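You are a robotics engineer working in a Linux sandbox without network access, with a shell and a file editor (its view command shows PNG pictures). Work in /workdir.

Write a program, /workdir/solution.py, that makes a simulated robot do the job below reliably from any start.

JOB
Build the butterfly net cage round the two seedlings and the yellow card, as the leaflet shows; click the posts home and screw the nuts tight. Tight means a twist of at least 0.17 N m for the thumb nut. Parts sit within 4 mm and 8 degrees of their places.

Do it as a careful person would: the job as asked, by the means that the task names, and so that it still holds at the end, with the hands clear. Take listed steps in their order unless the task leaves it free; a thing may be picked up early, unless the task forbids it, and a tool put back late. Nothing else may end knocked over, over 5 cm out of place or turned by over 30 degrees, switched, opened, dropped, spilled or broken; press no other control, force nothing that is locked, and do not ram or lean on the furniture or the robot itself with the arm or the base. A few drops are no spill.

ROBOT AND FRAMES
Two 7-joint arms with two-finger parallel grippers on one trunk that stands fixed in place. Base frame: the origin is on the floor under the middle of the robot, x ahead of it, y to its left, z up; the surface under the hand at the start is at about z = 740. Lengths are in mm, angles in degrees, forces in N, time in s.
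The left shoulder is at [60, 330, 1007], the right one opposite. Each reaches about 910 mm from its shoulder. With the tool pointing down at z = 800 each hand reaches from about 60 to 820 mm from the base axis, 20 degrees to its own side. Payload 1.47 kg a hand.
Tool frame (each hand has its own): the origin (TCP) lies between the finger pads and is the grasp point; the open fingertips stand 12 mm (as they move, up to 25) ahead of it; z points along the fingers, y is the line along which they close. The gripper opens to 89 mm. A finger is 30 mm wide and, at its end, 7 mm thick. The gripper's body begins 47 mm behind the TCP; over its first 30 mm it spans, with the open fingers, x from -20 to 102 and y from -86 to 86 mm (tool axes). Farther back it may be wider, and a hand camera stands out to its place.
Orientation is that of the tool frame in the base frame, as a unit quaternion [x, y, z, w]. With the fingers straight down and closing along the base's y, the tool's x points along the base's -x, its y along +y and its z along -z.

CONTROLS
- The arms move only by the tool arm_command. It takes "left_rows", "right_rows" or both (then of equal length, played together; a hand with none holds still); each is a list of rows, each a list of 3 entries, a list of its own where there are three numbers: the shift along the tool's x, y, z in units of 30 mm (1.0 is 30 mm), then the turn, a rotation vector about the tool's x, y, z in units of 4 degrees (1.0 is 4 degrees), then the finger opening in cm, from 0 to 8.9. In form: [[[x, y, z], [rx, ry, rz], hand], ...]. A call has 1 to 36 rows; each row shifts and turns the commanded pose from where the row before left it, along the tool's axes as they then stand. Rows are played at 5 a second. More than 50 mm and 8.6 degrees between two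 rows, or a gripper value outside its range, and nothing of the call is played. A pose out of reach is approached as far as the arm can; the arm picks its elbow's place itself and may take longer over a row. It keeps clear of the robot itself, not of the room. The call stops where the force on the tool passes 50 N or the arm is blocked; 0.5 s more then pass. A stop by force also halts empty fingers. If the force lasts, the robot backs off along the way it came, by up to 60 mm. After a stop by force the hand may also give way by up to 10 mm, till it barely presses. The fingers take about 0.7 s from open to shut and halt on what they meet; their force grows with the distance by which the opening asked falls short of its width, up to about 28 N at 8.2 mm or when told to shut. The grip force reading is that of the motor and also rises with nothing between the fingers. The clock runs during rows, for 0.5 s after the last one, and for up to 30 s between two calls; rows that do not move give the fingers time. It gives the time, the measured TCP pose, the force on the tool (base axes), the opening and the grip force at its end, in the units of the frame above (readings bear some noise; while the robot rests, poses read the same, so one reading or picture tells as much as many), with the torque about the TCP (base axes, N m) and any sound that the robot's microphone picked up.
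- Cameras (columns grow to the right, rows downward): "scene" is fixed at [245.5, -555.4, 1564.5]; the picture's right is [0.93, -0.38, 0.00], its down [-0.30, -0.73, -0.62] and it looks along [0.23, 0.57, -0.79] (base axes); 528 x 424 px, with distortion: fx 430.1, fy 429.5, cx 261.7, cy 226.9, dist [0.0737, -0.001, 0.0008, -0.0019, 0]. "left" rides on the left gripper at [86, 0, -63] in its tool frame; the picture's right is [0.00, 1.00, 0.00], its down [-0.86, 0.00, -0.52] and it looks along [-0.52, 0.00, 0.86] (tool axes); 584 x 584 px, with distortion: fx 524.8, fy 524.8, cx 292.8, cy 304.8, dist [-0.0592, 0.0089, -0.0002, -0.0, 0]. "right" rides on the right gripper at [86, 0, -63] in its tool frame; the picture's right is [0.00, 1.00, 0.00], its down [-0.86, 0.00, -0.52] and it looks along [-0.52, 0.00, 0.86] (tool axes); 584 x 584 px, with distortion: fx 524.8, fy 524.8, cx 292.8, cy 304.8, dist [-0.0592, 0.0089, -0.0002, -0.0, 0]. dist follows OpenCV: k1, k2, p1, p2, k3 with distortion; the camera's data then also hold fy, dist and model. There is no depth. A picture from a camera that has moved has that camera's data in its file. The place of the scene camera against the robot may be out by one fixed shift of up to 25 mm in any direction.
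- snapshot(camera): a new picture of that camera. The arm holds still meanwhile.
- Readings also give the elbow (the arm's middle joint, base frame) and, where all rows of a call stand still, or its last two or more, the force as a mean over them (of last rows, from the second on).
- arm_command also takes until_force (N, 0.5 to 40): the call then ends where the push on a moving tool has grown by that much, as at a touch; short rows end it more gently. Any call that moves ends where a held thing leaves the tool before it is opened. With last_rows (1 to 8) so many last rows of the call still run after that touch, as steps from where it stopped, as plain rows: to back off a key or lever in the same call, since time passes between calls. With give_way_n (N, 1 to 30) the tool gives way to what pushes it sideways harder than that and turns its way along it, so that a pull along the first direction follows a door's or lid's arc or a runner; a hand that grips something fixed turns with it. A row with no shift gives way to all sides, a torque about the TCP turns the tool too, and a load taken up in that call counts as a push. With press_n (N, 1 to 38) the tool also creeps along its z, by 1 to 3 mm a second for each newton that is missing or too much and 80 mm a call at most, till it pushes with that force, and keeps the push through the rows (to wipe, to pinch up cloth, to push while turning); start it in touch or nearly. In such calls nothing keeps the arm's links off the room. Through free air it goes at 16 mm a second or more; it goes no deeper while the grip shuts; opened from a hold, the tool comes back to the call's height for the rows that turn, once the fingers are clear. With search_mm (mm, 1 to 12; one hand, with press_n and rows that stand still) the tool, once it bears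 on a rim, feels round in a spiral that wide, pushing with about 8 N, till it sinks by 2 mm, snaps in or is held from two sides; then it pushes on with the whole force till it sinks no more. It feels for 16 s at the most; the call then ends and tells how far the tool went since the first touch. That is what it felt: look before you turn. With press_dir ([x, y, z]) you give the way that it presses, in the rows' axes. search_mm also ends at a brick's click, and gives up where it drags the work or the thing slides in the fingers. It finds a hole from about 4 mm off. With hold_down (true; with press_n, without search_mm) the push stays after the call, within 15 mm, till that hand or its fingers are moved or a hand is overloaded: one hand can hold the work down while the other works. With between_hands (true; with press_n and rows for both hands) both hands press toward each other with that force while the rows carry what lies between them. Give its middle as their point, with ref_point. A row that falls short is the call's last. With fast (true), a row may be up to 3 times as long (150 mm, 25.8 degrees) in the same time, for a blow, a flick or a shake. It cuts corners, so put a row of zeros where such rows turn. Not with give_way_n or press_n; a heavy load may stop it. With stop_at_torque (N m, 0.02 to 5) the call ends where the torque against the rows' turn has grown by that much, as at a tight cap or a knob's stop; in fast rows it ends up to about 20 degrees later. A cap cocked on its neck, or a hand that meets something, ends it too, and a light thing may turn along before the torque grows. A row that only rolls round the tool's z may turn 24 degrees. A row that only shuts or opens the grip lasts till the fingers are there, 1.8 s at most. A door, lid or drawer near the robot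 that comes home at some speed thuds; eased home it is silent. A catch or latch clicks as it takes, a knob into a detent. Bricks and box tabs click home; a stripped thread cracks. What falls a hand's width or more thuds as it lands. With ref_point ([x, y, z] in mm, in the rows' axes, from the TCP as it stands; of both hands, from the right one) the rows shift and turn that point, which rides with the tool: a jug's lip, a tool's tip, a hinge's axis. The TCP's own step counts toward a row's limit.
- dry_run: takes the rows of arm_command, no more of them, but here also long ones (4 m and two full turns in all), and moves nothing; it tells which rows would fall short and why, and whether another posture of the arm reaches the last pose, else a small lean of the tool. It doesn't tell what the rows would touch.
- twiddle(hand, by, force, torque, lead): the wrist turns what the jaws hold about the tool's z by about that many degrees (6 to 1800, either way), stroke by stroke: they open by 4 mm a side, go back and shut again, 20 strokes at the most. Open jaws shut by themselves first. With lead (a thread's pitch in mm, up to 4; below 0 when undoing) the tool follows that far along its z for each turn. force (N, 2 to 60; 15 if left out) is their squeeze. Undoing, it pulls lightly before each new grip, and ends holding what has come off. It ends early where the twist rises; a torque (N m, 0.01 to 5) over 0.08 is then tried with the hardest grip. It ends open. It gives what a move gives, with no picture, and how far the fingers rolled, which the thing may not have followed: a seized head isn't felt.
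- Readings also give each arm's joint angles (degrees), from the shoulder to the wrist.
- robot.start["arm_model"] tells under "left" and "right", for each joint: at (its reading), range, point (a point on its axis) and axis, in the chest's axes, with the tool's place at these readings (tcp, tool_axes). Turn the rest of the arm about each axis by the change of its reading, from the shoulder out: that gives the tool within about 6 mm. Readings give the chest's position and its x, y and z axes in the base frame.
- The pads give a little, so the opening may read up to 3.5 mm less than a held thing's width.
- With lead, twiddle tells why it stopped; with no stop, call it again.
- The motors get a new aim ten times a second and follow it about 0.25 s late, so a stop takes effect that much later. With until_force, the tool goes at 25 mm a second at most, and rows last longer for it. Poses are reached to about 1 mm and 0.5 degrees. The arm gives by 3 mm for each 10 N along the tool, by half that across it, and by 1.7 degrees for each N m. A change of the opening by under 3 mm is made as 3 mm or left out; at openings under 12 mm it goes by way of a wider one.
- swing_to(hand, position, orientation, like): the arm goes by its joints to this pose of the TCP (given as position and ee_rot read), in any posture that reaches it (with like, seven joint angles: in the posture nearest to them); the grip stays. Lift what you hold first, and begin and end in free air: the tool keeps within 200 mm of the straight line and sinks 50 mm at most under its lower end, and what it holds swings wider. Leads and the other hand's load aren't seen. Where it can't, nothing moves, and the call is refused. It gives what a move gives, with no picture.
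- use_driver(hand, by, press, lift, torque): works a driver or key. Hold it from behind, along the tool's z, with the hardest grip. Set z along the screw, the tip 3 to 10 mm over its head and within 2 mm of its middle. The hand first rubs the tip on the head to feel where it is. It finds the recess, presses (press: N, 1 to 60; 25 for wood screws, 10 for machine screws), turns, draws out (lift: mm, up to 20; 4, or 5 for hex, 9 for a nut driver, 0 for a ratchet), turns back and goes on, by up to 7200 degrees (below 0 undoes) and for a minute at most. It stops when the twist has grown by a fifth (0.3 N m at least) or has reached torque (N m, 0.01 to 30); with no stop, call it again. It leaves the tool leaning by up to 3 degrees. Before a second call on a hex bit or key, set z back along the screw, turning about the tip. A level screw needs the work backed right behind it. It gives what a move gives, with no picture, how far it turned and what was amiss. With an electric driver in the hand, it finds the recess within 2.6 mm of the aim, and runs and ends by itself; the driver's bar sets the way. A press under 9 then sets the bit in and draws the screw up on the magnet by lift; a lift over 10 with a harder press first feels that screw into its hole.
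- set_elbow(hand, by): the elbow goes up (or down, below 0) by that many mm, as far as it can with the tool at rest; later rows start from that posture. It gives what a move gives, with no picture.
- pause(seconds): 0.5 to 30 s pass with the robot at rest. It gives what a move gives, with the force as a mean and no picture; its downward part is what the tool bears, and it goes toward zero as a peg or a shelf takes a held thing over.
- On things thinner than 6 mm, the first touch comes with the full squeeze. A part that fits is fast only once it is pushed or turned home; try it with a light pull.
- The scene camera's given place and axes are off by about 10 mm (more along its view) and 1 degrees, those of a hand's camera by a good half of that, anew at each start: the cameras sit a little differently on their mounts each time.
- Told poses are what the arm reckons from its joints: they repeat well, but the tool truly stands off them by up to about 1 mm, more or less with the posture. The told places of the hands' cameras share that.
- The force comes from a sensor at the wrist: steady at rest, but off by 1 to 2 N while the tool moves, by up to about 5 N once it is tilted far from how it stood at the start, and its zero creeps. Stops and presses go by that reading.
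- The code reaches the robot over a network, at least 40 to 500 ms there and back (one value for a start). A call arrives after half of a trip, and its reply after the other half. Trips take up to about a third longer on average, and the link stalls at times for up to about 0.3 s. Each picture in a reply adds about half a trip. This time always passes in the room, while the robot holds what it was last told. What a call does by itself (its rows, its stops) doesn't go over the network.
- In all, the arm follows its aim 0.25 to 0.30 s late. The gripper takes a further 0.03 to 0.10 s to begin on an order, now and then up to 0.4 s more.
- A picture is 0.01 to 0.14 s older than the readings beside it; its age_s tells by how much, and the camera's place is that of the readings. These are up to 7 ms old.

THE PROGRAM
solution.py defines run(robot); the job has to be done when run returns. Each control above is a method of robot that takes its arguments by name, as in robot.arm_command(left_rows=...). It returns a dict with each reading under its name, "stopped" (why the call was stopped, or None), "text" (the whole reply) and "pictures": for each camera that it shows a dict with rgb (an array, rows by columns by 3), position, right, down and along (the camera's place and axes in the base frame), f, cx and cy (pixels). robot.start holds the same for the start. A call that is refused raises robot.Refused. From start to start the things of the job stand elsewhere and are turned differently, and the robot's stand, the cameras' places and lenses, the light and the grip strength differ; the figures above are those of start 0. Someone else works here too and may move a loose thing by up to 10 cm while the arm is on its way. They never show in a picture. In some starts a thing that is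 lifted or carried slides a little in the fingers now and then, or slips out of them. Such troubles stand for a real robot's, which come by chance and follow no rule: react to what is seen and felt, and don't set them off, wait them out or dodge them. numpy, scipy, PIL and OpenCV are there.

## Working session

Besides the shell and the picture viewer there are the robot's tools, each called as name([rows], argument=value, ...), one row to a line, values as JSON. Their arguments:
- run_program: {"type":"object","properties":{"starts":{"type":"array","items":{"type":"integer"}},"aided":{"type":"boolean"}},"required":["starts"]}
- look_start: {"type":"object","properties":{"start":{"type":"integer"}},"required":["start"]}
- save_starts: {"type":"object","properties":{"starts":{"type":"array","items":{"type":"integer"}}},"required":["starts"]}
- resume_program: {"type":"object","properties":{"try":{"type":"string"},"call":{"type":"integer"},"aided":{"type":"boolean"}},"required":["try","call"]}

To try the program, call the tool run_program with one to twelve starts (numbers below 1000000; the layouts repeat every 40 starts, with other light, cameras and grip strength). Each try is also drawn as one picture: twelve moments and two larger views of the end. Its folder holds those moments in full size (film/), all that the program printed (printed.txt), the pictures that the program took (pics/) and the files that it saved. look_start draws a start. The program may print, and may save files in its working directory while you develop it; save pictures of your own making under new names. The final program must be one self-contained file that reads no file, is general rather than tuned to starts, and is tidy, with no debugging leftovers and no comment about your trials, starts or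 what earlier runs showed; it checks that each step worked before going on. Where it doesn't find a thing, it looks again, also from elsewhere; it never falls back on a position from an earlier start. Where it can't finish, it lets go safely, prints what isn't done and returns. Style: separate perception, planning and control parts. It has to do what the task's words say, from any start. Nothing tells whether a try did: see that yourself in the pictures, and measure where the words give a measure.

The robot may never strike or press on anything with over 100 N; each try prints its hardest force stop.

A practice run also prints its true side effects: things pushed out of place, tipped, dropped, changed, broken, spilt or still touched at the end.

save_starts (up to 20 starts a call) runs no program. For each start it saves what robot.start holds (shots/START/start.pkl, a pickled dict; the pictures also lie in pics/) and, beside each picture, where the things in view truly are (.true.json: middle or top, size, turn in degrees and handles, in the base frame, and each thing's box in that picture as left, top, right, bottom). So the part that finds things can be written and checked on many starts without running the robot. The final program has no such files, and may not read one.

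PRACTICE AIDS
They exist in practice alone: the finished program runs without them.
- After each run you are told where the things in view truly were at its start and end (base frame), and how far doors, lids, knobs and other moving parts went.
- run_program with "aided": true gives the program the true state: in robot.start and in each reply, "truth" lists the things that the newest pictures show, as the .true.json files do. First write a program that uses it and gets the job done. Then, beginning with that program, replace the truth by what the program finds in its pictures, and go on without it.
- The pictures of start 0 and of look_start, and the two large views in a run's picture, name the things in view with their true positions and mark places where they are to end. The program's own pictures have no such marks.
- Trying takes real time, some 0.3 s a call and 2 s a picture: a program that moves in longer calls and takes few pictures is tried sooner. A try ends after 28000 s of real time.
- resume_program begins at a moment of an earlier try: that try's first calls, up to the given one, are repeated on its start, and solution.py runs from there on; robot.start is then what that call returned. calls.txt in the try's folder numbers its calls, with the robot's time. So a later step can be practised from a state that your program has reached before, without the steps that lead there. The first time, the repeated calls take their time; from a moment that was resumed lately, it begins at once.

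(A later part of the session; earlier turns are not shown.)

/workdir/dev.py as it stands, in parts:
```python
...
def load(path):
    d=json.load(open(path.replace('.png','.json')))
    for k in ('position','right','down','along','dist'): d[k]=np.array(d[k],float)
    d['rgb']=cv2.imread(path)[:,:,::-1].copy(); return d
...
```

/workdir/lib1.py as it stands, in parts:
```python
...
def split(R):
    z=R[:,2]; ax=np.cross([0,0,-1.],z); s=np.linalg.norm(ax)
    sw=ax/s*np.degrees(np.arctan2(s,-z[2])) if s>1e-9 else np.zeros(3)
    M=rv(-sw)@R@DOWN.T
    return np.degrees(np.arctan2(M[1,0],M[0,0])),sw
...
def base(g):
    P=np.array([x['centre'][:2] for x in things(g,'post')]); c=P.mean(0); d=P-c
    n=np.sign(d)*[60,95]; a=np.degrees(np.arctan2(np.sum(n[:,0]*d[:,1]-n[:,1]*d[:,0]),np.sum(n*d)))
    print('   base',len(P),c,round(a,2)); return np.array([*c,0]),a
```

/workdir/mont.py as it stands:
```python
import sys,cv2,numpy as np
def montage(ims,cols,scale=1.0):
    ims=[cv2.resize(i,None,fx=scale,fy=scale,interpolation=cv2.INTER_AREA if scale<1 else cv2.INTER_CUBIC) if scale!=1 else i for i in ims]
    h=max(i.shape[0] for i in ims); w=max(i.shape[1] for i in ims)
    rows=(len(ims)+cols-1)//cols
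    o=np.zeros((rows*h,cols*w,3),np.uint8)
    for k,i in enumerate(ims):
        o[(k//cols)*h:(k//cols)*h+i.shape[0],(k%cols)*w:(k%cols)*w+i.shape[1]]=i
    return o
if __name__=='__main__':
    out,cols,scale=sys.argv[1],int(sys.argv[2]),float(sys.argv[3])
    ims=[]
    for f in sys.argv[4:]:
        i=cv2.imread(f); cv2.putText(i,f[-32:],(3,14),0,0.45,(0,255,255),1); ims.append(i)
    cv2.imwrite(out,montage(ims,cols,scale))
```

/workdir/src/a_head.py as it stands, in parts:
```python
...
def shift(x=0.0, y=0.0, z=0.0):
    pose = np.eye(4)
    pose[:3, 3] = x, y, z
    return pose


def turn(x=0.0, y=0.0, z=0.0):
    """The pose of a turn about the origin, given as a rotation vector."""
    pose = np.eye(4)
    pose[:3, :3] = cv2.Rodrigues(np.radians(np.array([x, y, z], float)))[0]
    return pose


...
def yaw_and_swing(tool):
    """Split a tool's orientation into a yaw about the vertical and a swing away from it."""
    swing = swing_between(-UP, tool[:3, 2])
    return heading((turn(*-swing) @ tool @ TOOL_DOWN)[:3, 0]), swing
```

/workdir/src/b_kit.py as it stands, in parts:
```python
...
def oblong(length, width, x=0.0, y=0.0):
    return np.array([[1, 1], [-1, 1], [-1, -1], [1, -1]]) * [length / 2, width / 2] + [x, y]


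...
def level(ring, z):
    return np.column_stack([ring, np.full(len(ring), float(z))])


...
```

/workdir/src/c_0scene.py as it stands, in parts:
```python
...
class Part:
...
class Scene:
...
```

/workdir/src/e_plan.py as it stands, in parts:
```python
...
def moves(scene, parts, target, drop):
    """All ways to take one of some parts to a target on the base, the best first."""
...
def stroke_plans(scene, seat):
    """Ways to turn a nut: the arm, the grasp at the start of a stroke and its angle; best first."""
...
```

```bash
cd /workdir && cat src/e_plan.py src/dev_collect.py pl.py dd.py
```

```text
# ======================================================================================
# Planning
# ======================================================================================

SHOULDERS = {"left": np.array([60.0, 330.0, 1007.3]), "right": np.array([60.0, -330.0, 1007.3])}
FULL_STRETCH = 643.0            # from shoulder to wrist, with a little to spare
WRIST_TURN = 112.0              # either way from the middle of its range
CLEARANCES = {9: 0.0, 5: 0.5, 2: 2.0}       # room beside the hand, and the cost of having no more
NEAR, FAR = 8, 24               # room kept on the way, close to its ends and elsewhere


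def stretch(side, tool):
    """How far the arm has to stretch for a pose of its tool."""
    span = place_of(tool) - 247 * tool[:3, 2] - SHOULDERS[side]
    along = span @ tool[:3, 2]
    return np.hypot(along, np.sqrt(max(span @ span - along ** 2, 0)) - 76)


def easy_yaw(side, point):
    """The tool's yaw at which the wrist is in the middle of its range."""
    return heading(point - SHOULDERS[side]) + 180


def winding(side, tool):
    return wrapped(yaw_and_swing(tool)[0] - easy_yaw(side, place_of(tool)))


def in_reach(side, tool):
    return stretch(side, tool) <= FULL_STRETCH and abs(winding(side, tool)) <= WRIST_TURN


class Heights:
    """How high things stand at each place. What is above them can go straight up and down."""

    def __init__(self, chart):
        self.charts = {margin: cv2.dilate(chart, disc(margin)) for margin in (*CLEARANCES, NEAR, FAR)}

    @classmethod
    def of(cls, scene, without=None):
        chart = blank_map(scene.board_height - BOARD_HEIGHT)
        solids = [apply(pose, solid.corners) for shape, pose in scene.things(without) for solid in shape.solids]
        for corners in sorted([scene.board, *solids], key=lambda points: points[:, 2].max()):
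            paint(chart, corners, corners[:, 2].max())
        unseen = int(cells(scene.board.max(0) + 35)[0])
        chart[:, unseen:] = scene.board_height + 250
        return cls(chart)

    def lack(self, points, margin):
        """How far points have to rise to be above everything within a margin of them."""
        columns, rows = np.clip(np.rint(cells(points)).astype(int), 0, np.array(MAP_SIZE) - 1).T
        return float(np.max(self.charts[margin][rows, columns] - points[:, 2]))


def blend(side, start, goal, count):
    """Poses along a straight line, with the wrist turning the way that its range allows."""
    ends = [[*place_of(pose), easy_yaw(side, place_of(pose)) + winding(side, pose), *yaw_and_swing(pose)[1]]
            for pose in (start, goal)]
    return [shift(*row[:3]) @ turn(*row[4:]) @ attitude(row[3]) for row in np.linspace(*ends, count + 1)]


def route(side, start, goal, outline, heights):
    """A way over everything for points on the tool: straight up, across and straight down."""
    swivel = abs(winding(side, goal) - winding(side, start)) + np.linalg.norm(turn_of(inverse(start) @ goal))
    poses = blend(side, start, goal, int(max(distance(start, goal) / 25, swivel / 8)) + 1)
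    for _ in range(3):
        needs = []
        for pose in poses:
            points = apply(pose, outline)
            away = min(np.abs(points - apply(end, outline))[:, :2].max() for end in (start, goal))
            lack = heights.lack(points, NEAR) + 10 if away < 40 else heights.lack(points, FAR) + 22
            needs.append(pose[2, 3] + lack)
        needs[0], needs[-1] = max(needs[0], start[2, 3]), max(needs[-1], goal[2, 3])
        levels = np.minimum(np.maximum.accumulate(needs), np.maximum.accumulate(needs[::-1])[::-1])
        for number, (pose, z) in enumerate(zip(poses, levels)):
            pose[2, 3] = z
            if 0 < number < len(poses) - 1:
                inward = unit(SHOULDERS[side][:2] - pose[:2, 3])
                pose[:2, 3] += inward * max(0, stretch(side, pose) - FULL_STRETCH) * 1.1
    return poses


def viewpoints(side, eye, target, away, heights, like=None):
    """Tool poses whose camera looks at a target from so far away; the nearest to like come first."""
    yaw = easy_yaw(side, target)
    like = attitude(yaw, -31) if like is None else like - shift(*place_of(like)) + np.eye(4)
    attitudes = [like] + [attitude(yaw + by, lean) for by in range(-90, 91, 15) for lean in (0, -15, -31, -45, -60)]
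    for pose in sorted(attitudes, key=lambda pose: np.linalg.norm(turn_of(inverse(like) @ pose))):
        tool = shift(*(target - apply(pose @ eye.mount, [0, 0, away]))) @ pose
        sight = np.linspace(place_of(tool @ eye.mount), target, 40)[:-8]
        if (in_reach(side, tool) and heights.lack(apply(tool, hand_shape(60).skin), NEAR) < -10
                and heights.lack(sight, 2) < 0):
            yield tool


@dataclass(frozen=True)
class Handling:
    width: float                # of the part between the pads
    squeeze: float              # the opening that is asked to hold it
    wide: float                 # the opening on the way in and out
    height: float               # of the gripped point on the part
    pads: tuple                 # which point of the pads comes there: x, and how far behind the tips
    leans: tuple                # of the tool, about the line along which it closes
    step: float                 # between the directions from which the part can be gripped
    entry: float                # how far over its seat it starts to go in
    push: float                 # the force that sets it down
    offsets: tuple = (0,)       # of the gripped point along the part, towards the camera
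    drop: float = 0.0           # how far over its seat it may be let go


SMALL_LEANS = (0, -8, -15, -22, -30, 8, 15, 22, 30)
ALL_LEANS = (*SMALL_LEANS, -38, -45, -52, -60, 38, 45, 52, 60)
HANDLING = {
    CARD: Handling(3, 0, 25, CARD_HEIGHT, ((0, 22),), SMALL_LEANS, 180, SINK, 4),
    SEEDLING: Handling(50, 46, 70, POT_HEIGHT - 2, ((0, 18), (0, 11)), ALL_LEANS, 15, SINK, 4),
    POST: Handling(22, 0, 42, PEG + POST_BODY, ((0, 42), (0, 28)), SMALL_LEANS, 90, PEG, 6),
    SHORT_PANEL: Handling(4, 0, 25, PANEL_HEIGHT, ((0, 16),), ALL_LEANS, 180, POST_BODY, 6, (0, -15, 15)),
    LONG_PANEL: Handling(4, 0, 25, PANEL_HEIGHT, ((0, 16),), ALL_LEANS, 180, POST_BODY, 6,
                         (18, 40, -20, -40, -58), drop=25),
    ROOF: Handling(25, 0, 45, KNOB_TOP, ((0, 13),), (0, -8, -15, -22, 8, 15), 15, STUD, 5),
    NUT: Handling(25, 0, 40, 9.5, ((0, 6.5), (7, 5), (-7, 5), (0, 4)), ALL_LEANS, 18, STUD - ROOF_PLATE, 4),
}


def grasp_styles(kind):
    """Ways to hold a part: a cost and the tool's pose in the part's frame, camera towards +x."""
    how = HANDLING[kind]
    for lean, (i, (x, depth)), (j, offset) in itertools.product(how.leans, enumerate(how.pads), enumerate(how.offsets)):
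        pad = shift(x, 0, tip_depth(how.width) - depth)
        yield (abs(lean) * (0.04 if lean > 0 else 0.03) + 0.3 * (i + j),
               shift(offset, 0, how.height) @ attitude(180, lean) @ inverse(pad))


def station(side, tool, heights, opening, load, drop=0.0):
    """The cost of working at a pose and how far above it the hand has to stay, or None."""
    if not in_reach(side, tool) or tool[2, 2] > -0.45:
        return None
    hand = apply(tool, hand_shape(opening).skin)
    lacks = {margin: max(0.0, heights.lack(hand, margin) + 1.5) for margin in CLEARANCES}
    options = [(CLEARANCES[margin] + 0.12 * lack, lack) for margin, lack in lacks.items() if lack <= drop]
    if not options:
        return None
    rise = max(heights.lack(hand, NEAR), heights.lack(apply(tool, load), NEAR)) + 10
    reach = stretch(side, shift(z=rise) @ tool)
    if reach > FULL_STRETCH:
        return None
    cost, lack = min(options)
    return cost + 0.04 * max(0, reach - 615) + 0.6 * (winding(side, tool) / WRIST_TURN) ** 2, lack


@dataclass
class Move:
    """A way to take a part to a target."""
    cost: float
    side: str
    part: Part
    rock: np.ndarray            # the small tilt that the grip gives the part in its holder
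    grasp: np.ndarray           # the tool's pose in the part's frame
    target: np.ndarray          # the part's pose on the base
    drop: float

    @property
    def pick(self):
        return self.part.pose @ self.rock @ self.grasp


def picks(side, part, style, heights):
    """The cost, rock and grasp of each direction from which a part can be taken in a style."""
    how = HANDLING[part.kind]
    rocks = (0, 3, -3) if part.kind is LONG_PANEL else (0,)
    load = apply(inverse(style), part.kind.shape.skin)
    for yaw in np.arange(0, 360, how.step if tilt_of(part.pose) < 8 else 180):
        for rock in rocks:
            grasp = turn(z=yaw) @ style
            result = station(side, part.pose @ turn(x=rock) @ grasp, heights, how.wide, load)
            if result:
                yield result[0] + 0.4 * abs(rock), turn(x=rock), grasp


def moves(scene, parts, target, drop):
    """All ways to take one of some parts to a target on the base, the best first."""
    found = []
    for part in parts:
        kind, how = part.kind, HANDLING[part.kind]
        heights, stations = Heights.of(scene, part), {}
        for side, (number, (cost, style)) in itertools.product(SHOULDERS, enumerate(grasp_styles(kind))):
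            for pick_cost, rock, grasp in picks(side, part, style, heights):
                for yaw in np.arange(0, 360, kind.period or how.step):
                    turned = target @ turn(z=yaw)
                    tool = scene.base @ turned @ grasp
                    key = side, number, round(heading((turned @ grasp)[:3, 1])) % 360
                    if key not in stations:
                        load = apply(inverse(grasp), kind.shape.skin)
                        stations[key] = station(side, tool, heights, how.wide, load, drop)
                    if stations[key]:
                        outward = unit(place_of(target)[:2]) @ (turned @ grasp)[:2, 0]
                        total = cost + pick_cost + stations[key][0] - 0.3 * outward
                        found.append(Move(total, side, part, rock, grasp, turned, stations[key][1]))
    return sorted(found, key=lambda move: move.cost)


def finished(scene):
    """The scene as it will be once the roof is on."""
    built = [(kind, seat) for kind, seats in LEAFLET if kind is not NUT for seat in seats]
    return replace(scene, built=built, loose=[part for part in scene.loose if part.kind is NUT])


def can_be_picked(scene, part):
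    heights = Heights.of(scene, part)
    return any(cost < 2 for side in SHOULDERS for _, style in grasp_styles(part.kind)
               for cost, _, _ in picks(side, part, style, heights))


def free_spots(scene, part):
    """Upright poses on the board with room all round, those that both arms reach best first."""
    taken = blank_map()
    for shape, pose in scene.things(part):
        paint(taken, apply(pose, shape.box.corners), 1)
    room = cv2.distanceTransform(np.uint8(taken == 0), cv2.DIST_L2, 3) * CELL
    spots = []
    for x, y, _ in grid(460, 460, 0, 20) + scene.board.mean(0):
        spot = shift(x, y, scene.board_height)
        if scene.inside_board((x, y)) > 32 and sample(room, cells((x, y))) > 45:
            reach = max(stretch(side, spot @ shift(z=30) @ TOOL_DOWN) for side in SHOULDERS)
            spots.append((max(reach, 560) - 2 * min(sample(room, cells((x, y))), 75), spot))
    return [spot for _, spot in sorted(spots, key=lambda entry: entry[0])]


def interim_moves(scene, part, is_good):
    """Ways to stand a part on a free spot for which is_good holds, a few for each spot."""
    tried = []
    for spot in free_spots(scene, part):
        if len(tried) < 12 and all(distance(spot, other) > 45 for other in tried):
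            tried.append(spot)
            found = moves(scene, [part], inverse(scene.base) @ spot, 11 if part.kind is NUT else 1)
            if found and is_good(Part(part.kind, spot)):
                yield from found[:200:20]


def stroke_plans(scene, seat):
    """Ways to turn a nut: the arm, the grasp at the start of a stroke and its angle; best first."""
    heights, how, found = Heights.of(scene), HANDLING[NUT], []
    heights = Heights.of(replace(scene, built=[entry for entry in scene.built if distance(entry[1], seat) > 15]))
    for side, (cost, style) in itertools.product(SHOULDERS, grasp_styles(NUT)):
        grasps = [turn(z=yaw) @ style for yaw in np.arange(0, -360, -how.step)]
        stations = [station(side, scene.base @ seat @ grasp, heights, how.wide, np.zeros((1, 3))) for grasp in grasps]
        for first, count in itertools.product(range(len(grasps)), (2, 4, 6, 8)):
            run = (stations * 2)[first:first + count + 1]
            if all(run):
                found.append((cost + max(entry[0] for entry in run) + 6 / count, side, grasps[first], count * how.step))
    return [entry[1:] for entry in sorted(found, key=lambda entry: entry[0])]
import json,pickle
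SH={'left':np.array([60.,330,1007.3]),'right':np.array([60.,-330,1007.3])}
def W(n,T):
    z=T[:3,2]; F=T[:3,3]-247*z-SH[n]; a=F@z; return np.hypot(a,np.sqrt(F@F-a*a)-76)
class A:
    def __init__(s,g,n): s.g=g; s.n=n; s.o=89
    @property
    def pose(s):
        T=np.eye(4); T[:3,:3]=Rotation.from_quat(s.g.last[s.n+'_ee_rot']).as_matrix(); T[:3,3]=s.g.last[s.n+'_position']; return T
    def wound(s,T):
        y,sw=yaw_and_swing(T); az=heading(T[:3,3]-SH[s.n]); return az+(y-az)%360,sw
    def go(s,T,o=None):
        if o is not None: s.o=o
        P=s.pose; y0,s0=s.wound(P); y1,s1=s.wound(T)
        n=int(max(1,np.ceil(distance(P,T)/45),np.ceil(np.hypot(y1-y0,np.linalg.norm(s1-s0))/7.5)))
        rows=[];at=P
        for i in range(1,n+1):
            t=i/n; Q=shift(*(P[:3,3]*(1-t)+T[:3,3]*t))@turn(*(s0+(s1-s0)*t))@attitude(y0+(y1-y0)*t)
            d=inverse(at)@Q; at=Q; rows.append([list(d[:3,3]/30),list(turn_of(d)/4),s.o/10])
        rows+=[[[0,0,0],[0,0,0],s.o/10]]*2
        for i in range(0,len(rows),36):
            r=s.g.r.arm_command(**{s.n+'_rows':rows[i:i+36]}); s.g.last={**s.g.last,**r}
            if r['stopped'] or 'out of reach' in r['text']: print('STOP',s.n,T[:3,3],r['text'][-200:])
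    def snap(s,tag):
        r=s.g.r.snapshot(camera=s.n); p=dict(r['pictures'][s.n]); 
        s.g.data.append(dict(tag=tag,hand=s.n,pic=p,tool=s.pose,opening=s.g.last[s.n+'_grip_width'],truth=r.get('truth')))
        t=r['truth']; t=t['things'] if isinstance(t,dict) else t
        for x in t: s.g.seen[(x['name'],tuple(x['centre']))]=x
    def look(s,target,dist,tag,lean=-31,rel=0,o=None):
        R=attitude(heading(np.array(target)-SH[s.n])+180+rel,lean)
        T=shift(*(np.array(target)-apply(R,[-.5155*dist+86,0,.8569*dist-63])))@R
        if W(s.n,T)>640: return
        s.go(T,o); s.snap(tag)
class G: pass
def run(robot):
    g=G(); g.r=robot; g.last=robot.start; g.data=[]; g.seen={}
    L,R=A(g,'left'),A(g,'right')
    t=robot.start['truth']; t=t['things'] if isinstance(t,dict) else t
    c=np.array([x for x in t if 'card' in x['name']][0]['centre'])+[25,365,0]; c[2]=768
    rows={h.n+'_rows':[[[0,0,0],[0,0,g.last[h.n+'_joint angles'][6]/40*(1 if h is L else -1)],8.9]]*10+[[[0,0,0],[0,0,0],8.9]]*2 for h in (L,R)}
    g.last={**g.last,**robot.arm_command(**rows)}
    park={L:shift(330,480,1150)@attitude(200),R:shift(330,-430,1150)@attitude(160)}
    L.go(park[L])
    for h in (R,L):
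        s=1 if h is L else -1
        h.look([540,30+s*100,750],560,'overview')
        for y in ((-330,-150) if h is R else (450,290,130)): h.look(c+[-45,y,-18],480,'survey')
        h.look(c,430,'cal'); h.look(c,280,'cal',o=45); h.look(c+[0,0,0],280,'cal',lean=-15,rel=-35*s,o=0); h.o=89
        if c[0]<520:
            for rel,lean in ((-100,-31),(100,-31),(-110,0),(0,0),(110,0),(0,-55)): h.look(c,300,'xcal',lean=lean,rel=rel,o=(25 if lean==0 else 65))
            h.o=89
        if h is L:
            odd=[x for x in g.seen.values() if ('nut' in x['name'] or 'seedling' in x['name'])]
            odd=sorted(odd,key=lambda x:-x['tilt']); odd=odd[:max(2,sum(x['tilt']>0 for x in odd))]
            for x in odd:
                p=np.array(x['centre'],float)
                h.look(p,290,'close'); h.look(p,300,'close',lean=0,rel=-60); h.look(p,300,'close',lean=0,rel=60)
        h.go(park[h])
    pickle.dump(dict(views=g.data,things=list(g.seen.values()),base=c),open('data.pkl','wb'))
    print(len(g.data),g.last['t'])
import pickle,glob,sys
src=''.join(open('src/'+f).read() for f in sorted(__import__('os').listdir('src')) if f[1]=='_')
DEBUG=False
exec(compile(src,'built','exec'))
from dd import *
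np.set_printoptions(precision=2,suppress=True,linewidth=200)
def views(d):
    eyes={}
    for v in d['views']:
        if v['hand'] not in eyes: eyes[v['hand']]=Eye(v['pic'],v['tool'])
    out=[]
    for v in d['views']:
        w=View(v['pic'],eyes[v['hand']],v['tool'][:3,3],v['opening']); w.tag=v['tag']; w.hand=v['hand']; out.append(w)
    return out
def draw(view,traces,miss=None,scale=2,crop=None,g=1.3):
    im=cv2.resize(gam(view.rgb,g),None,fx=scale,fy=scale,interpolation=cv2.INTER_CUBIC)
    for t in traces:
        m=np.abs(np.sum((t.found-t.pixels)*t.across,1))+99*(t.strength<EDGE_SLOPE)
        for p,e in zip(t.pixels,m): cv2.circle(im,tuple(np.int32(((p+.5)*scale-.5)*16)),int(16*1.2),(0,255,255) if e<1 else (255,0,255),-1,cv2.LINE_AA,4)
    if crop:
        c=np.clip(np.vstack([t.pixels for t in traces if len(t.pixels)] or [[292,292]]).mean(0),crop,584-crop); x,y=np.int32(c*scale); r=int(crop*scale); im=im[y-r:y+r,x-r:x+r]
    return im
def cviews(r):
    d=data(r); V=views(d); C=pickle.load(open('cals.pkl','rb'))
    for v in V: v.eye.mount,v.eye.white=C[r,v.hand]
    return d,V
def crop(v,p,mm=25,size=300,g=1.6):
    c=v.project(np.array(p,float)); z=apply(inverse(v.camera),p)[2]; s=size/(2*mm*524.8/z)
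    M=np.array([[s,0,size/2-s*c[0]],[0,s,size/2-s*c[1]]]); return cv2.warpAffine(gam(v.rgb,g),M,(size,size),flags=cv2.INTER_CUBIC),M
def overlay(f,c,mm,size=330,g=1.4):
    ims=[];k=0;byview={}
    for T,seen in zip(f.traces,f.seen):
        m=f.misses[k:k+len(T.points)]; k+=len(m); v=T.view
        if id(v) not in byview: byview[id(v)]=crop(v,c,mm=mm,size=size,g=g)
        im,M=byview[id(v)]
        for p,e in zip(T.project(seen),m): cv2.circle(im,tuple(np.int32((M@[*p,1])*16)),22,(0,0,255) if abs(e)<1.2 else (255,0,255) if e<90 else (255,0,0),-1,cv2.LINE_AA,4)
    return [im for im,M in byview.values()]
import pickle,glob,cv2,numpy as np
from mont import montage
RUNS=sorted(glob.glob('runs/01[78]_*'))
def data(r): return pickle.load(open(r+'/data.pkl','rb'))
def save(ims,cols,scale=1,name='v/m.png'): cv2.imwrite(name,montage([np.ascontiguousarray(i[:,:,::-1]) if i.ndim==3 else cv2.cvtColor(i,8) for i in ims],cols,scale))
def gam(im,g=1.8): return (255*(im/255.)**(1/g)).astype(np.uint8)
```

```bash
cd /workdir && cat t12.py; echo ----; cat t10.py; echo ----; cat f.py; echo ---; python3 -c "
import json
t=json.load(open('shots/0/pics/000_scene.true.json'))
t=t['things'] if isinstance(t,dict) else t
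for x in t: print(json.dumps(x)[:300])
"; ls runs | tail -50; cat dev.py | head -120
```

```text
# offline planning check on all 40 layouts with true poses
from pl import *
import json,time
def truth_scene(n):
    T={}
    for f in glob.glob('shots/%d/pics/*.true.json'%n)+glob.glob('shots/%d/*.true.json'%n):
        j=json.load(open(f)); j=j['things'] if isinstance(j,dict) else j
        for t in j: T[(t['name'],tuple(t['centre']))]=t
    return list(T.values())
for n in range(40):
    T=truth_scene(n); import collections; print(n,dict(collections.Counter(t['name'].split()[-1] for t in T)))
----
from pl import *
import time,pl
pl.DEBUG='-v' in sys.argv
for r in RUNS:
    if any(a.isdigit() for a in sys.argv) and r[-2:] not in sys.argv: continue
    d=data(r); t0=time.time(); o=[]
    for v in views(d):
        if v.tag=='overview':
            b=find_base(v,740); o.append(None if b is None else (b[:3,3]-d['base']).round().tolist())
    d,V=cviews(r); V=[v for v in V if v.tag in('overview','survey','cal')]
    S=Scene(shift(*d['base'])@turn(z=90)); S.board=find_board(V,S.base); B=([t for t in d['things'] if 'board' in t['name']]+[dict(centre=d['base'],size=[0,0])])[0]
    print(r[-2:],o,'board',S.board.mean(0)[:2]-B['centre'][:2],np.ptp(S.board,axis=0)[1::-1]-B['size'][:2])
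    for kind,key,n in ((ROOF,'roof',1),(LONG_PANEL,'long',2),(SHORT_PANEL,'short',2),(CARD,'card',1),(POST,'post',4),(SEEDLING,'seed',2),(NUT,'nut',4)):
        P=find_parts(kind,V,S,n); S.loose+=P; S.holders+=[(kind.holder,p.pose) for p in P if kind.holder]
        for t in d['things']:
            if key in t['name']:
                h={'roof':12.5,'long':49.5,'short':49.5,'card':39,'post':63.5,'seed':44,'nut':7.5}[key]
                e=[(np.linalg.norm(apply(p.pose,[0,0,h])-t['centre']),tilt_of(p.pose)) for p in P]; e=min(e) if e else (999,0)
                if e[0]>3.5 or abs(e[1]-t['tilt'])>8: print('    BAD',key,t['centre'],t['tilt'],np.array(e))
    print('   ',round(time.time()-t0,1),'s')
----
import sys
for l in open('o.txt'):
    if l.startswith('    ') and 'BAD' not in l and not l.endswith(' s\n') and ('thumb nut' not in l or float(l.split()[-2])<0.6): continue
    print(l.rstrip()[:90])
---
{"name": "yellow pest card", "centre": [489.0, -385.0, 789.0], "size": [45.0, 3.0, 78.0], "yaw": -90.0, "tilt": 0, "foot_top_z": [750.0, 828.0], "box": [344, 374, 363, 409]}
{"name": "cauliflower seedling", "centre": [439.0, 170.0, 794.0], "size": [51.0, 50.0, 88.0], "yaw": -90.0, "tilt": 0, "foot_top_z": [750.0, 838.0]}
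{"name": "cauliflower seedling", "centre": [370.0, 54.0, 794.0], "size": [51.0, 50.0, 88.0], "yaw": 178.0, "tilt": 0, "foot_top_z": [750.0, 838.0], "box": [206, 216, 228, 240]}
{"name": "long net panel", "centre": [629.0, -290.0, 799.0], "size": [178.0, 4.0, 99.0], "yaw": -90.0, "tilt": 0, "foot_top_z": [750.0, 849.0], "box": [365, 273, 425, 368]}
{"name": "long net panel", "centre": [574.0, -290.0, 799.0], "size": [178.0, 4.0, 99.0], "yaw": -90.0, "tilt": 0, "foot_top_z": [750.0, 849.0], "box": [342, 281, 399, 378]}
{"name": "short net panel", "centre": [519.0, -255.0, 799.0], "size": [108.0, 4.0, 99.0], "yaw": -90.0, "tilt": 0, "foot_top_z": [750.0, 849.0], "box": [319, 290, 352, 354]}
{"name": "short net panel", "centre": [464.0, -255.0, 799.0], "size": [108.0, 4.0, 99.0], "yaw": -90.0, "tilt": 0, "foot_top_z": [750.0, 849.0], "box": [296, 298, 326, 364]}
{"name": "net roof", "centre": [579.0, 255.0, 771.0], "size": [218.0, 148.0, 25.0], "yaw": -90.0, "tilt": 0, "foot_top_z": [758.0, 783.0]}
{"name": "corner post", "centre": [379.0, -190.0, 814.0], "size": [22.0, 22.0, 127.0], "yaw": -90.0, "tilt": 0, "foot_top_z": [751.0, 878.0], "box": [251, 306, 265, 332]}
{"name": "corner post", "centre": [379.0, -255.0, 814.0], "size": [22.0, 22.0, 127.0], "yaw": -90.0, "tilt": 0, "foot_top_z": [751.0, 878.0], "box": [262, 326, 278, 362]}
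{"name": "corner post", "centre": [379.0, -320.0, 814.0], "size": [22.0, 22.0, 127.0], "yaw": -90.0, "tilt": 0, "foot_top_z": [751.0, 878.0], "box": [274, 359, 293, 394]}
{"name": "corner post", "centre": [379.0, -385.0, 814.0], "size": [22.0, 22.0, 127.0], "yaw": -90.0, "tilt": 0, "foot_top_z": [751.0, 878.0], "box": [288, 396, 309, 429]}
{"name": "thumb nut", "centre": [348.0, 418.0, 751.0], "size": [25.0, 25.0, 15.0], "yaw": -13.0, "tilt": 56, "foot_top_z": [734.0, 769.0], "box": [167, 146, 176, 153]}
{"name": "thumb nut", "centre": [394.0, 392.0, 757.0], "size": [25.0, 25.0, 15.0], "yaw": -23.0, "tilt": 0, "foot_top_z": [750.0, 765.0], "box": [185, 145, 194, 154]}
{"name": "thumb nut", "centre": [342.0, 187.0, 757.0], "size": [25.0, 25.0, 15.0], "yaw": 1.0, "tilt": 0, "foot_top_z": [750.0, 765.0], "box": [187, 200, 196, 210]}
{"name": "cage base", "centre": [514.0, -20.0, 759.0], "size": [230.0, 160.0, 18.0], "yaw": -90.0, "tilt": 0, "foot_top_z": [750.0, 768.0], "box": [238, 217, 336, 284]}
002_start1
004_start0
005_start0
006_start0
007_start0
008_start0
009_start0
010_start0
011_start0
012_start0
013_start0
014_start14
014_start16
014_start2
014_start21
014_start22
014_start24
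014_start6
014_start7
015_start6
016_start14
016_start16
016_start2
016_start21
016_start22
016_start7
017_start69
018_start48
018_start49
018_start50
018_start52
018_start53
018_start66
018_start67
018_start70
018_start76
018_start78
import json,cv2,numpy as np,glob,pickle
from mont import montage
def load(path):
    d=json.load(open(path.replace('.png','.json')))
    for k in ('position','right','down','along','dist'): d[k]=np.array(d[k],float)
    d['rgb']=cv2.imread(path)[:,:,::-1].copy(); return d
def proj(pic,P):
    R=np.array([pic['right'],pic['down'],pic['along']])
    q=(np.asarray(P,float)-pic['position'])@R.T
    x,y=q[...,0]/q[...,2],q[...,1]/q[...,2]; k1,k2,p1,p2,k3=pic['dist']; r=x*x+y*y
    s=1+k1*r+k2*r*r+k3*r**3
    return np.stack([pic['cx']+pic['f']*(x*s+2*p1*x*y+p2*(r+2*x*x)),pic['cy']+pic['fy']*(y*s+p1*(r+2*y*y)+2*p2*x*y)],-1)
def ortho(pic,o,u,v,w,h,res,grid=10,gain=1.0):
    a=(np.arange(int(w*res))-w*res/2)/res; b=(np.arange(int(h*res))-h*res/2)/res
    P=np.array(o,float)+a[None,:,None]*np.array(u,float)+b[:,None,None]*np.array(v,float)
    uv=proj(pic,P).astype(np.float32)
    im=cv2.remap(pic['rgb'][:,:,::-1].copy(),uv[...,0],uv[...,1],cv2.INTER_CUBIC)
    im=np.clip(255*(im/255.)**(1/gain),0,255).astype(np.uint8)
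    if grid:
        for t in np.arange(-(w//2//grid)*grid,w/2,grid):
            x=int(round((t+w/2)*res)); cv2.line(im,(x,0),(x,10),(255,255,0),1); cv2.putText(im,'%g'%t,(x-8,22),0,.35,(255,255,0))
        for t in np.arange(-(h//2//grid)*grid,h/2,grid):
            y=int(round((t+h/2)*res)); cv2.line(im,(0,y),(10,y),(255,255,0),1); cv2.putText(im,'%g'%t,(12,y+3),0,.35,(255,255,0))
    return im
```

View /workdir/start0/pics/000_scene.png

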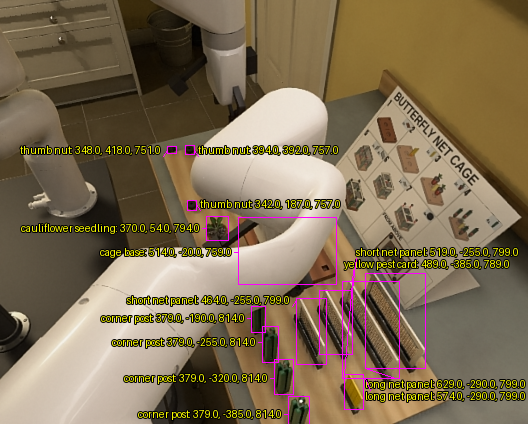

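```bash
cd /workdir && cat > ts.py <<'EOF'
# true scenes of the 40 layouts (development only)
from pl import *
import json,time
def things(n):
    T={}
    for f in glob.glob('shots/%d/pics/*.true.json'%n):
        j=json.load(open(f)); j=j['things'] if isinstance(j,dict) else j
        for t in j: T[(t['name'],tuple(t['centre']))]=t
    return list(T.values())
def truth_scene(n):
    T=things(n); c=np.array([t for t in T if 'card' in t['name']][0]['centre'])+[25,365,0]; c[2]=768
    R=turn(z=90); S=Scene(shift(*c)@R); S.board=level(oblong(350,860,c[0]-20,c[1]),750)
    def add(kind,x,y,z=750):
        p=Part(kind,shift(c[0]+x,c[1]+y,z)@R); S.loose.append(p); S.holders.append((kind.holder,p.pose))
    add(CARD,-25,-365)
    for k in range(4): add(POST,-135,-170-65*k,751)
    for x in (-50,5): add(SHORT_PANEL,x,-235)
    for x in (60,115): add(LONG_PANEL,x,-270)
    add(ROOF,65,275,758)
    for t in T:
        for key,kind,h in (('seed',SEEDLING,44),('nut',NUT,7.5)):
            if key in t['name']:
                S.loose.append(Part(kind,shift(*t['centre'])@turn(z=t['yaw'])@turn(y=t['tilt'])@shift(z=-h)))
    return S
EOF
cat > t12.py <<'EOF'
from ts import *
ns=[int(a) for a in sys.argv[1:]] or range(40)
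for n in ns:
    S=truth_scene(n); t0=time.time(); out=[]
    for kind,seats in LEAFLET:
        for seat in sorted(seats,key=lambda s:-(S.base@s)[0,3]):
            P=[p for p in S.loose if p.kind is kind]
            if not P: continue
            t1=time.time(); M=moves(S,P,seat,HANDLING[kind].drop)
            if M:
                m=M[0]; T=S.base@m.target@m.grasp; y,sw=yaw_and_swing(T)
                out.append('%s%s %.1f l%.0f%s'%(kind.name.split()[-1][:2],m.side[0].upper(),m.cost,np.linalg.norm(sw),' d%.0f'%m.drop if m.drop else '')); S.loose.remove(m.part)
            else: out.append(kind.name.split()[-1][:2]+' NONE'); S.loose.remove(P[0])
            S.built.append((kind,seat))
    for seat in LEAFLET[-1][1]:
        p=stroke_plans(S,seat); out.append('s%s%d l%.0f'%(p[0][0][0].upper(),p[0][2],np.linalg.norm(yaw_and_swing(p[0][1])[1])) if p else 'sNONE')
    print(n,S.base[:2,3],round(time.time()-t0),'s',' | '.join(out),flush=True)
EOF
python3 t12.py 0 1 2
```

```text
0 [514. -20.] 21 s caR 0.4 l0 | seL -0.2 l0 | seR -0.2 l0 | poR -0.1 l0 | poR -0.1 l0 | poL -0.1 l0 | poR -0.1 l0 | paR 0.3 l0 | paR 0.4 l0 | paR 0.5 l0 | paR 0.5 l0 | roL 0.0 l0 | nuR -0.1 l0 | nuL -0.1 l0 | nu NONE | sR144 l0 | sL144 l0 | sR144 l0 | sL144 l0
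1 [664. 130.] 15 s caR 1.1 l22 | seL -0.1 l0 | seL 0.0 l0 | poL 0.4 l15 | poL -0.1 l0 | poL 0.2 l0 | poL 0.9 l15 | paL 0.6 l8 | paL 1.0 l30 | paL 3.9 l45 d3 | paR 3.4 l30 | roL 0.0 l0 | nuL 0.7 l8 | nuL -0.1 l0 | nuL 3.9 l45 | nu NONE | sL108 l22 | sR144 l0 | sL144 l0 | sL144 l0
2 [564. -20.] 22 s caR 0.4 l0 | seL -0.2 l0 | seR -0.2 l0 | poR -0.1 l0 | poL -0.1 l0 | poL 0.1 l8 | poR -0.1 l0 | paR 0.3 l0 | paR 0.6 l0 | paR 0.8 l8 | paR 0.5 l0 | roL 0.0 l0 | nuR 0.1 l8 | nuL -0.1 l0 | nuL -0.2 l0 | nu NONE | sR144 l0 | sR144 l0 | sL144 l0 | sL144 l0
```

```bash
cd /workdir && timeout 500 python3 t10.py
```

```text
69 [[-0.0, 3.0, 3.0], [1.0, -6.0, 19.0]] board [-21.  -0.] [860. 350.]
    11.6 s
48 [[10.0, 0.0, 4.0], [11.0, 2.0, -10.0]] board [-20.   1.] [862. 348.]
    11.4 s
49 [[-1.0, 0.0, -7.0], [3.0, -8.0, 4.0]] board [-1. -0.] [-0. -0.]
    BAD nut [345.0, 57.0, 752.0] 90 [ 4.02 91.71]
    11.8 s
50 [[-5.0, -4.0, 7.0], [3.0, -2.0, -3.0]] board [-19.   0.] [860. 350.]
    11.6 s
52 [[-0.0, -6.0, -8.0], [3.0, 5.0, 8.0]] board [-20.  -0.] [860. 348.]
    12.9 s
53 [[-5.0, 3.0, -4.0], [-4.0, -4.0, 1.0]] board [-19.   0.] [860. 350.]
    13.9 s
66 [[3.0, 4.0, -5.0], [-1.0, 4.0, -10.0]] board [-20.  -0.] [860. 348.]
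    BAD nut [329.0, 486.0, 752.0] 90 [ 3.82 89.67]
    11.5 s
67 [[7.0, -1.0, -10.0], [-1.0, 6.0, -8.0]] board [0.16 0.85] [3.65 3.34]
    11.7 s
70 [[4.0, 5.0, 5.0], [-3.0, 11.0, -8.0]] board [-19.   1.] [862. 350.]
    11.6 s
76 [[-8.0, -4.0, -6.0], [9.0, 3.0, -16.0]] board [-20.   1.] [862. 352.]
    BAD card [639.0, -435.0, 789.0] 0 [3.9 0. ]
    13.3 s
78 [[3.0, 7.0, -0.0], [-3.0, 0.0, -13.0]] board [-20.   0.] [860. 348.]
    11.9 s
```

```bash
cd /workdir && export OMP_NUM_THREADS=1 OPENBLAS_NUM_THREADS=1; (python3 t12.py $(seq 3 21) > o1.txt &  python3 t12.py $(seq 22 39) > o2.txt; wait); cat o1.txt o2.txt | sed 's/ | /|/g; s/ l0//g; s/-0.[0-9]/0/g'
```

```text
3 [664. 130.] 19 s caR 1.1 l22|seL 0|seL 0.0|poL 0.4 l15|poL 0|poL 0.2|poL 0.9 l15|paL 0.6 l8|paL 1.0 l30|paL 3.9 l45 d3|paR 3.4 l30|roL 0.0|nuL 0.7 l8|nuL 0|nuL 0|nuR 2.7 l52|sL108 l22|sR144|sL144|sL144
4 [664. -20.] 22 s caR 0.4|seL 0.3 l15|seL 0.1|poR 0.1 l8|poL 0.2 l8|poR 0.2|poR 0|paR 0.3|paR 1.0 l22|paR 2.3 l45|paR 2.7|roL 0.3 l8|nuR 0.1 l8|nuL 0.3 l8|nuL 0.1 l8|nuL 0.9 l8|sR108 l8|sR144|sL108 l8|sL144
5 [664. 130.] 20 s caR 1.1 l22|seL 0|seL 0.0|poL 0.4 l15|poL 0|poL 0.2|poL 0.9 l15|paL 0.6 l8|paL 1.0 l30|paL 3.9 l45 d3|paR 3.4 l30|roL 0.0|nuL 0.7 l8|nuL 0|nuL 0|nuL 0.4|sL108 l22|sR144|sL144|sL144
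6 [564. -20.] 28 s caR 0.4|seL 0|seR 0|poR 0|poL 0|poL 0.1 l8|poR 0|paR 0.3|paR 0.6|paR 0.8 l8|paR 0.5|roL 0.0|nuR 0|nuL 0|nuL 0|nuL 0.2|sR144|sR144|sL144|sL144
7 [514. -70.] 26 s caR 0.3|seL 0|seR 0|poR 0|poR 0|poL 0|poR 0|paR 0.4|paR 0.4|paR 0.5|paR 0.5|roL 0.0|nuR 0|nuR 0|nuL 0|nu NONE|sR144|sL144|sR144|sL144
8 [464.  80.] 29 s caR 0.4|seL 0|seR 0|poR 0|poL 0|poL 0|poR 0|paL 0.1|paL 0.1|paR 0.3|paR 0.3|roL 0.0|nuL 0|nuL 0|nuL 0.7|nuR 1.9 l45|sL144|sR144|sL144|sR144
9 [564.  30.] 20 s caR 0.4|seL 0|seR 0|poR 0|poL 0|poL 0|poR 0|paR 0.3|paL 0.8 l22|paR 0.9 l15|paR 0.4|roL 0.0|nuL 0 l8|nuL 0|nu NONE|nu NONE|sR144|sR144|sL144|sL144
10 [664.  30.] 15 s caR 0.7 l8|seL 0.1 l8|seL 2.3 l52|poR 0.2 l8|poL 0.2 l8|poR 0.2|poR 0.3 l15|paR 0.6 l8|paR 1.3 l30|paR 2.7 l45|paR 2.9 l8|roL 0.3 l8|nuR 0.4 l8|nuL 0.1 l8|nuL 0|nuL 2.6 l38|sR108 l8|sL144|sL108 l8|sL144
11 [664. -20.] 16 s caR 0.4|seL 0.3 l15|poR 0.1 l8|poL 0.2 l8|poR 0.2|poR 0|paR 0.3|paR 1.0 l22|paR 2.3 l45|paR 2.7|roL 0.3 l8|nuR 0.1 l8|nuL 0.3 l8|nuR 0.1|nu NONE|sR108 l8|sR144|sL108 l8|sL144
12 [614.  80.] 16 s caR 0.7 l8|seL 0|seL 0.0|poR 0.1 l8|poL 0|poL 0|poR 0.2 l8|paR 0.3|paL 0.8 l22|paR 1.8 l45|paR 0.7 l8|roL 0.0|nuL 0 l8|nuL 0|nu NONE|nu NONE|sR108 l8|sL144|sL144|sL144
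13 [564. -70.] 16 s caR 0.3|seL 0|seR 0|poR 0|poR 0|poL 0|poR 0|paR 0.4|paR 0.4|paR 0.6|paR 0.5|roL 0.0|nuR 0.9 l15|nu NONE|nu NONE|nu NONE|sR144|sR144|sR144|sL144
14 [514.  80.] 30 s caR 0.4|seL 0|seR 0 l8|poR 0|poL 0|poL 0|poR 0|paL 0.1|paL 0.1|paR 0.7 l8|paR 0.4|roL 0.0|nuL 0|nuL 0|nuL 0|nuL 0.1|sL144|sR144|sL144|sR144
15 [464.  80.] 25 s caR 0.4|seL 0|seR 0|poR 0|poL 0|poL 0|poR 0|paL 0.1|paL 0.1|paR 0.3|paR 0.3|roL 0.0|nuL 0|nuL 0|nuL 0|nu NONE|sL144|sR144|sL144|sR144
16 [514.  30.] 24 s caR 0.5|seL 0|seR 0|poR 0|poL 0|poL 0|poR 0|paL 0.1|paL 0.3 l8|paR 0.4|paR 0.4|roL 0.0|nuL 0|nuL 0|nuL 0|nu NONE|sL144|sR144|sL144|sR144
17 [564. -20.] 25 s caR 0.4|seL 0|seR 0|poR 0|poL 0|poL 0.1 l8|poR 0|paR 0.3|paR 0.6|paR 0.8 l8|paR 0.5|roL 0.0|nuR 0|nuL 0|nuL 0|nu NONE|sR144|sR144|sL144|sL144
18 [514. 130.] 23 s caL 0.3 l8|seL 0|seL 0.0|poR 0|poL 0|poL 0|poR 0|paL 0.1|paL 0.1|paL 0.8 l15|paR 0.3|roL 0.0|nuL 0|nuL 0|nuL 0|nu NONE|sR144|sL144|sL144|sL144
19 [664.  30.] 22 s caR 0.7 l8|seL 0.1 l8|seL 0.1|poR 0.2 l8|poL 0.2 l8|poR 0.2|poR 0.3 l15|paR 0.6 l8|paR 1.3 l30|paR 2.7 l45|paR 2.9 l8|roL 0.3 l8|nuR 0.4 l8|nuL 0.1 l8|nuL 0|nuL 0.1|sR108 l8|sL144|sL108 l8|sL144
20 [614.  80.] 24 s caR 0.7 l8|seL 0|seL 0.0|poR 0.1 l8|poL 0|poL 0|poR 0.2 l8|paR 0.3|paL 0.8 l22|paR 1.8 l45|paR 0.7 l8|roL 0.0|nuL 0 l8|nuL 0|nuL 0|nuR 0.1 l8|sR108 l8|sL144|sL144|sL144
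21 [514.  80.] 29 s caR 0.4|seL 0|seL 0.1|poR 0|poL 0|poL 0|poR 0|paL 0.1|paL 0.1|paR 0.7 l8|paR 0.4|roL 0.0|nuL 0|nuL 0|nuL 0|nuR 0.1 l8|sL144|sR144|sL144|sR144
22 [514. -70.] 32 s caR 0.3|seL 0|seR 0|poR 0|poR 0|poL 0|poR 0|paR 0.4|paR 0.4|paR 0.5|paR 0.5|roL 0.0|nuR 0|nuR 0|nuL 0|nuR 0.4 l8|sR144|sL144|sR144|sL144
23 [664. -20.] 22 s caR 0.4|seL 0.3 l15|seL 0.1|poR 0.1 l8|poL 0.2 l8|poR 0.2|poR 0|paR 0.3|paR 1.0 l22|paR 2.3 l45|paR 2.7|roL 0.3 l8|nuR 0.1 l8|nuL 0.3 l8|nuR 0.2|nuR 2.4|sR108 l8|sR144|sL108 l8|sL144
24 [564.  80.] 30 s caR 0.4|seL 0|seL 0.1|poR 0|poL 0|poL 0|poR 0|paL 0.1|paL 0.4 l8|paR 1.1 l22|paR 0.4|roL 0.0|nuL 0|nuL 0|nuL 0|nuR 0|sL144|sR144|sL144|sL144
25 [614.  30.] 18 s caR 0.4|seL 0|seL 0.1|poR 0|poL 0|poL 0|poR 0|paR 0.3|paR 1.0 l22|paR 1.5 l30|paR 0.5|roL 0.0|nuL 0.8 l15|nuL 0|nuL 0|nu NONE|sR144|sL144|sL144|sL144
26 [464.  30.] 26 s caR 0.5|seL 0|seR 0 l8|poR 0|poR 0|poL 0|poR 0|paL 0.1|paL 0.1|paR 0.4|paR 0.4|roL 0.0|nuL 0|nuR 0|nuL 0|nu NONE|sL144|sR144|sL144|sR144
27 [564.  80.] 20 s caR 0.4|seL 0|seL 1.9 l45|poR 0|poL 0|poL 0|poR 0|paL 0.1|paL 0.4 l8|paR 1.1 l22|paR 0.4|roL 0.0|nuL 0|nuL 0|nuL 0|nu NONE|sL144|sR144|sL144|sL144
28 [464.  80.] 20 s caR 0.4|seL 0|seR 0|poR 0|poL 0|poL 0|poR 0|paL 0.1|paL 0.1|paR 0.3|paR 0.3|roL 0.0|nuL 0|nuL 0|nu NONE|nu NONE|sL144|sR144|sL144|sR144
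29 [514. -20.] 28 s caR 0.4|seL 0|seL 1.6 l45|poR 0|poR 0|poL 0|poR 0|paR 0.3|paR 0.4|paR 0.5|paR 0.5|roL 0.0|nuR 0|nuR 0|nuL 0|nuR 0|sR144|sL144|sR144|sL144
30 [464.  30.] 27 s caR 0.5|seL 0|seL 0.1|poR 0|poR 0|poL 0|poR 0|paL 0.1|paL 0.1|paR 0.4|paR 0.4|roL 0.0|nuL 0|nuR 0|nuL 0|nu NONE|sL144|sR144|sL144|sR144
31 [664.  30.] 17 s caR 0.7 l8|seL 0.1 l8|seL 0.1|poR 0.2 l8|poL 0.2 l8|poR 0.2|poR 0.3 l15|paR 0.6 l8|paR 1.3 l30|paR 2.7 l45|paR 2.9 l8|roL 0.3 l8|nuR 0.4 l8|nuL 0.1 l8|nuR 0.4 l8|nu NONE|sR108 l8|sL144|sL108 l8|sL144
32 [614. -70.] 21 s caR 0.3|seL 0.0 l8|seR 0|poR 0|poR 0.1 l8|poL 0.1 l8|poR 0|paR 0.4|paR 0.7 l8|paR 1.1 l15|paR 0.5|roL 0.3 l8|nuR 0|nuL 0.1 l8|nuR 1.0 l8|nu NONE|sR144|sR144|sL108 l8|sR144
33 [564.  30.] 30 s caR 0.4|seL 0|seR 0.0 l8|poR 0|poL 0|poL 0|poR 0|paR 0.3|paL 0.8 l22|paR 0.9 l15|paR 0.4|roL 0.0|nuR 0|nuL 0|nuL 0|nuR 0|sR144|sR144|sL144|sL144
34 [664.  30.] 17 s caR 0.7 l8|seL 0.1 l8|seL 0.1|poR 0.2 l8|poL 0.2 l8|poR 0.2|poR 0.3 l15|paR 0.6 l8|paR 1.3 l30|paR 2.7 l45|paR 2.9 l8|roL 0.3 l8|nuR 0.4 l8|nuL 0.1 l8|nuL 3.9 l45|nu NONE|sR108 l8|sL144|sL108 l8|sL144
35 [514. -70.] 28 s caR 0.3|seL 0|seR 0|poR 0|poR 0|poL 0|poR 0|paR 0.4|paR 0.4|paR 0.5|paR 0.5|roL 0.0|nuR 0|nuR 0|nuL 0|nuL 4.7 l52|sR144|sL144|sR144|sL144
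36 [664. -70.] 15 s caR 0.3|seR 0.0|seR 0|poR 0|poR 0.5 l22|poR 0.2|poR 0|paR 0.4|paR 0.9 l15|paR 2.0 l45|paR 2.7|roL 0.5 l15|nuR 0.1 l8|nuL 1.0 l15|nu NONE|nu NONE|sR144 l8|sR144|sL108 l30|sR144
37 [614. -70.] 18 s caR 0.3|seL 0.0 l8|seR 0|poR 0|poR 0.1 l8|poL 0.1 l8|poR 0|paR 0.4|paR 0.7 l8|paR 1.1 l15|paR 0.5|roL 0.3 l8|nuR 0|nuL 0.1 l8|nu NONE|nu NONE|sR144|sR144|sL108 l8|sR144
38 [514. -20.] 29 s caR 0.4|seL 0|seL 1.1 l22|poR 0|poR 0|poL 0|poR 0|paR 0.3|paR 0.4|paR 0.5|paR 0.5|roL 0.0|nuR 0|nuR 0|nuL 0|nuR 0|sR144|sL144|sR144|sL144
39 [514. -20.] 29 s caR 0.4|seL 0|seR 0|poR 0|poR 0|poL 0|poR 0|paR 0.3|paR 0.4|paR 0.5|paR 0.5|roL 0.0|nuR 0|nuL 0|nuL 0|nuL 0.2|sR144|sL144|sR144|sL144
```

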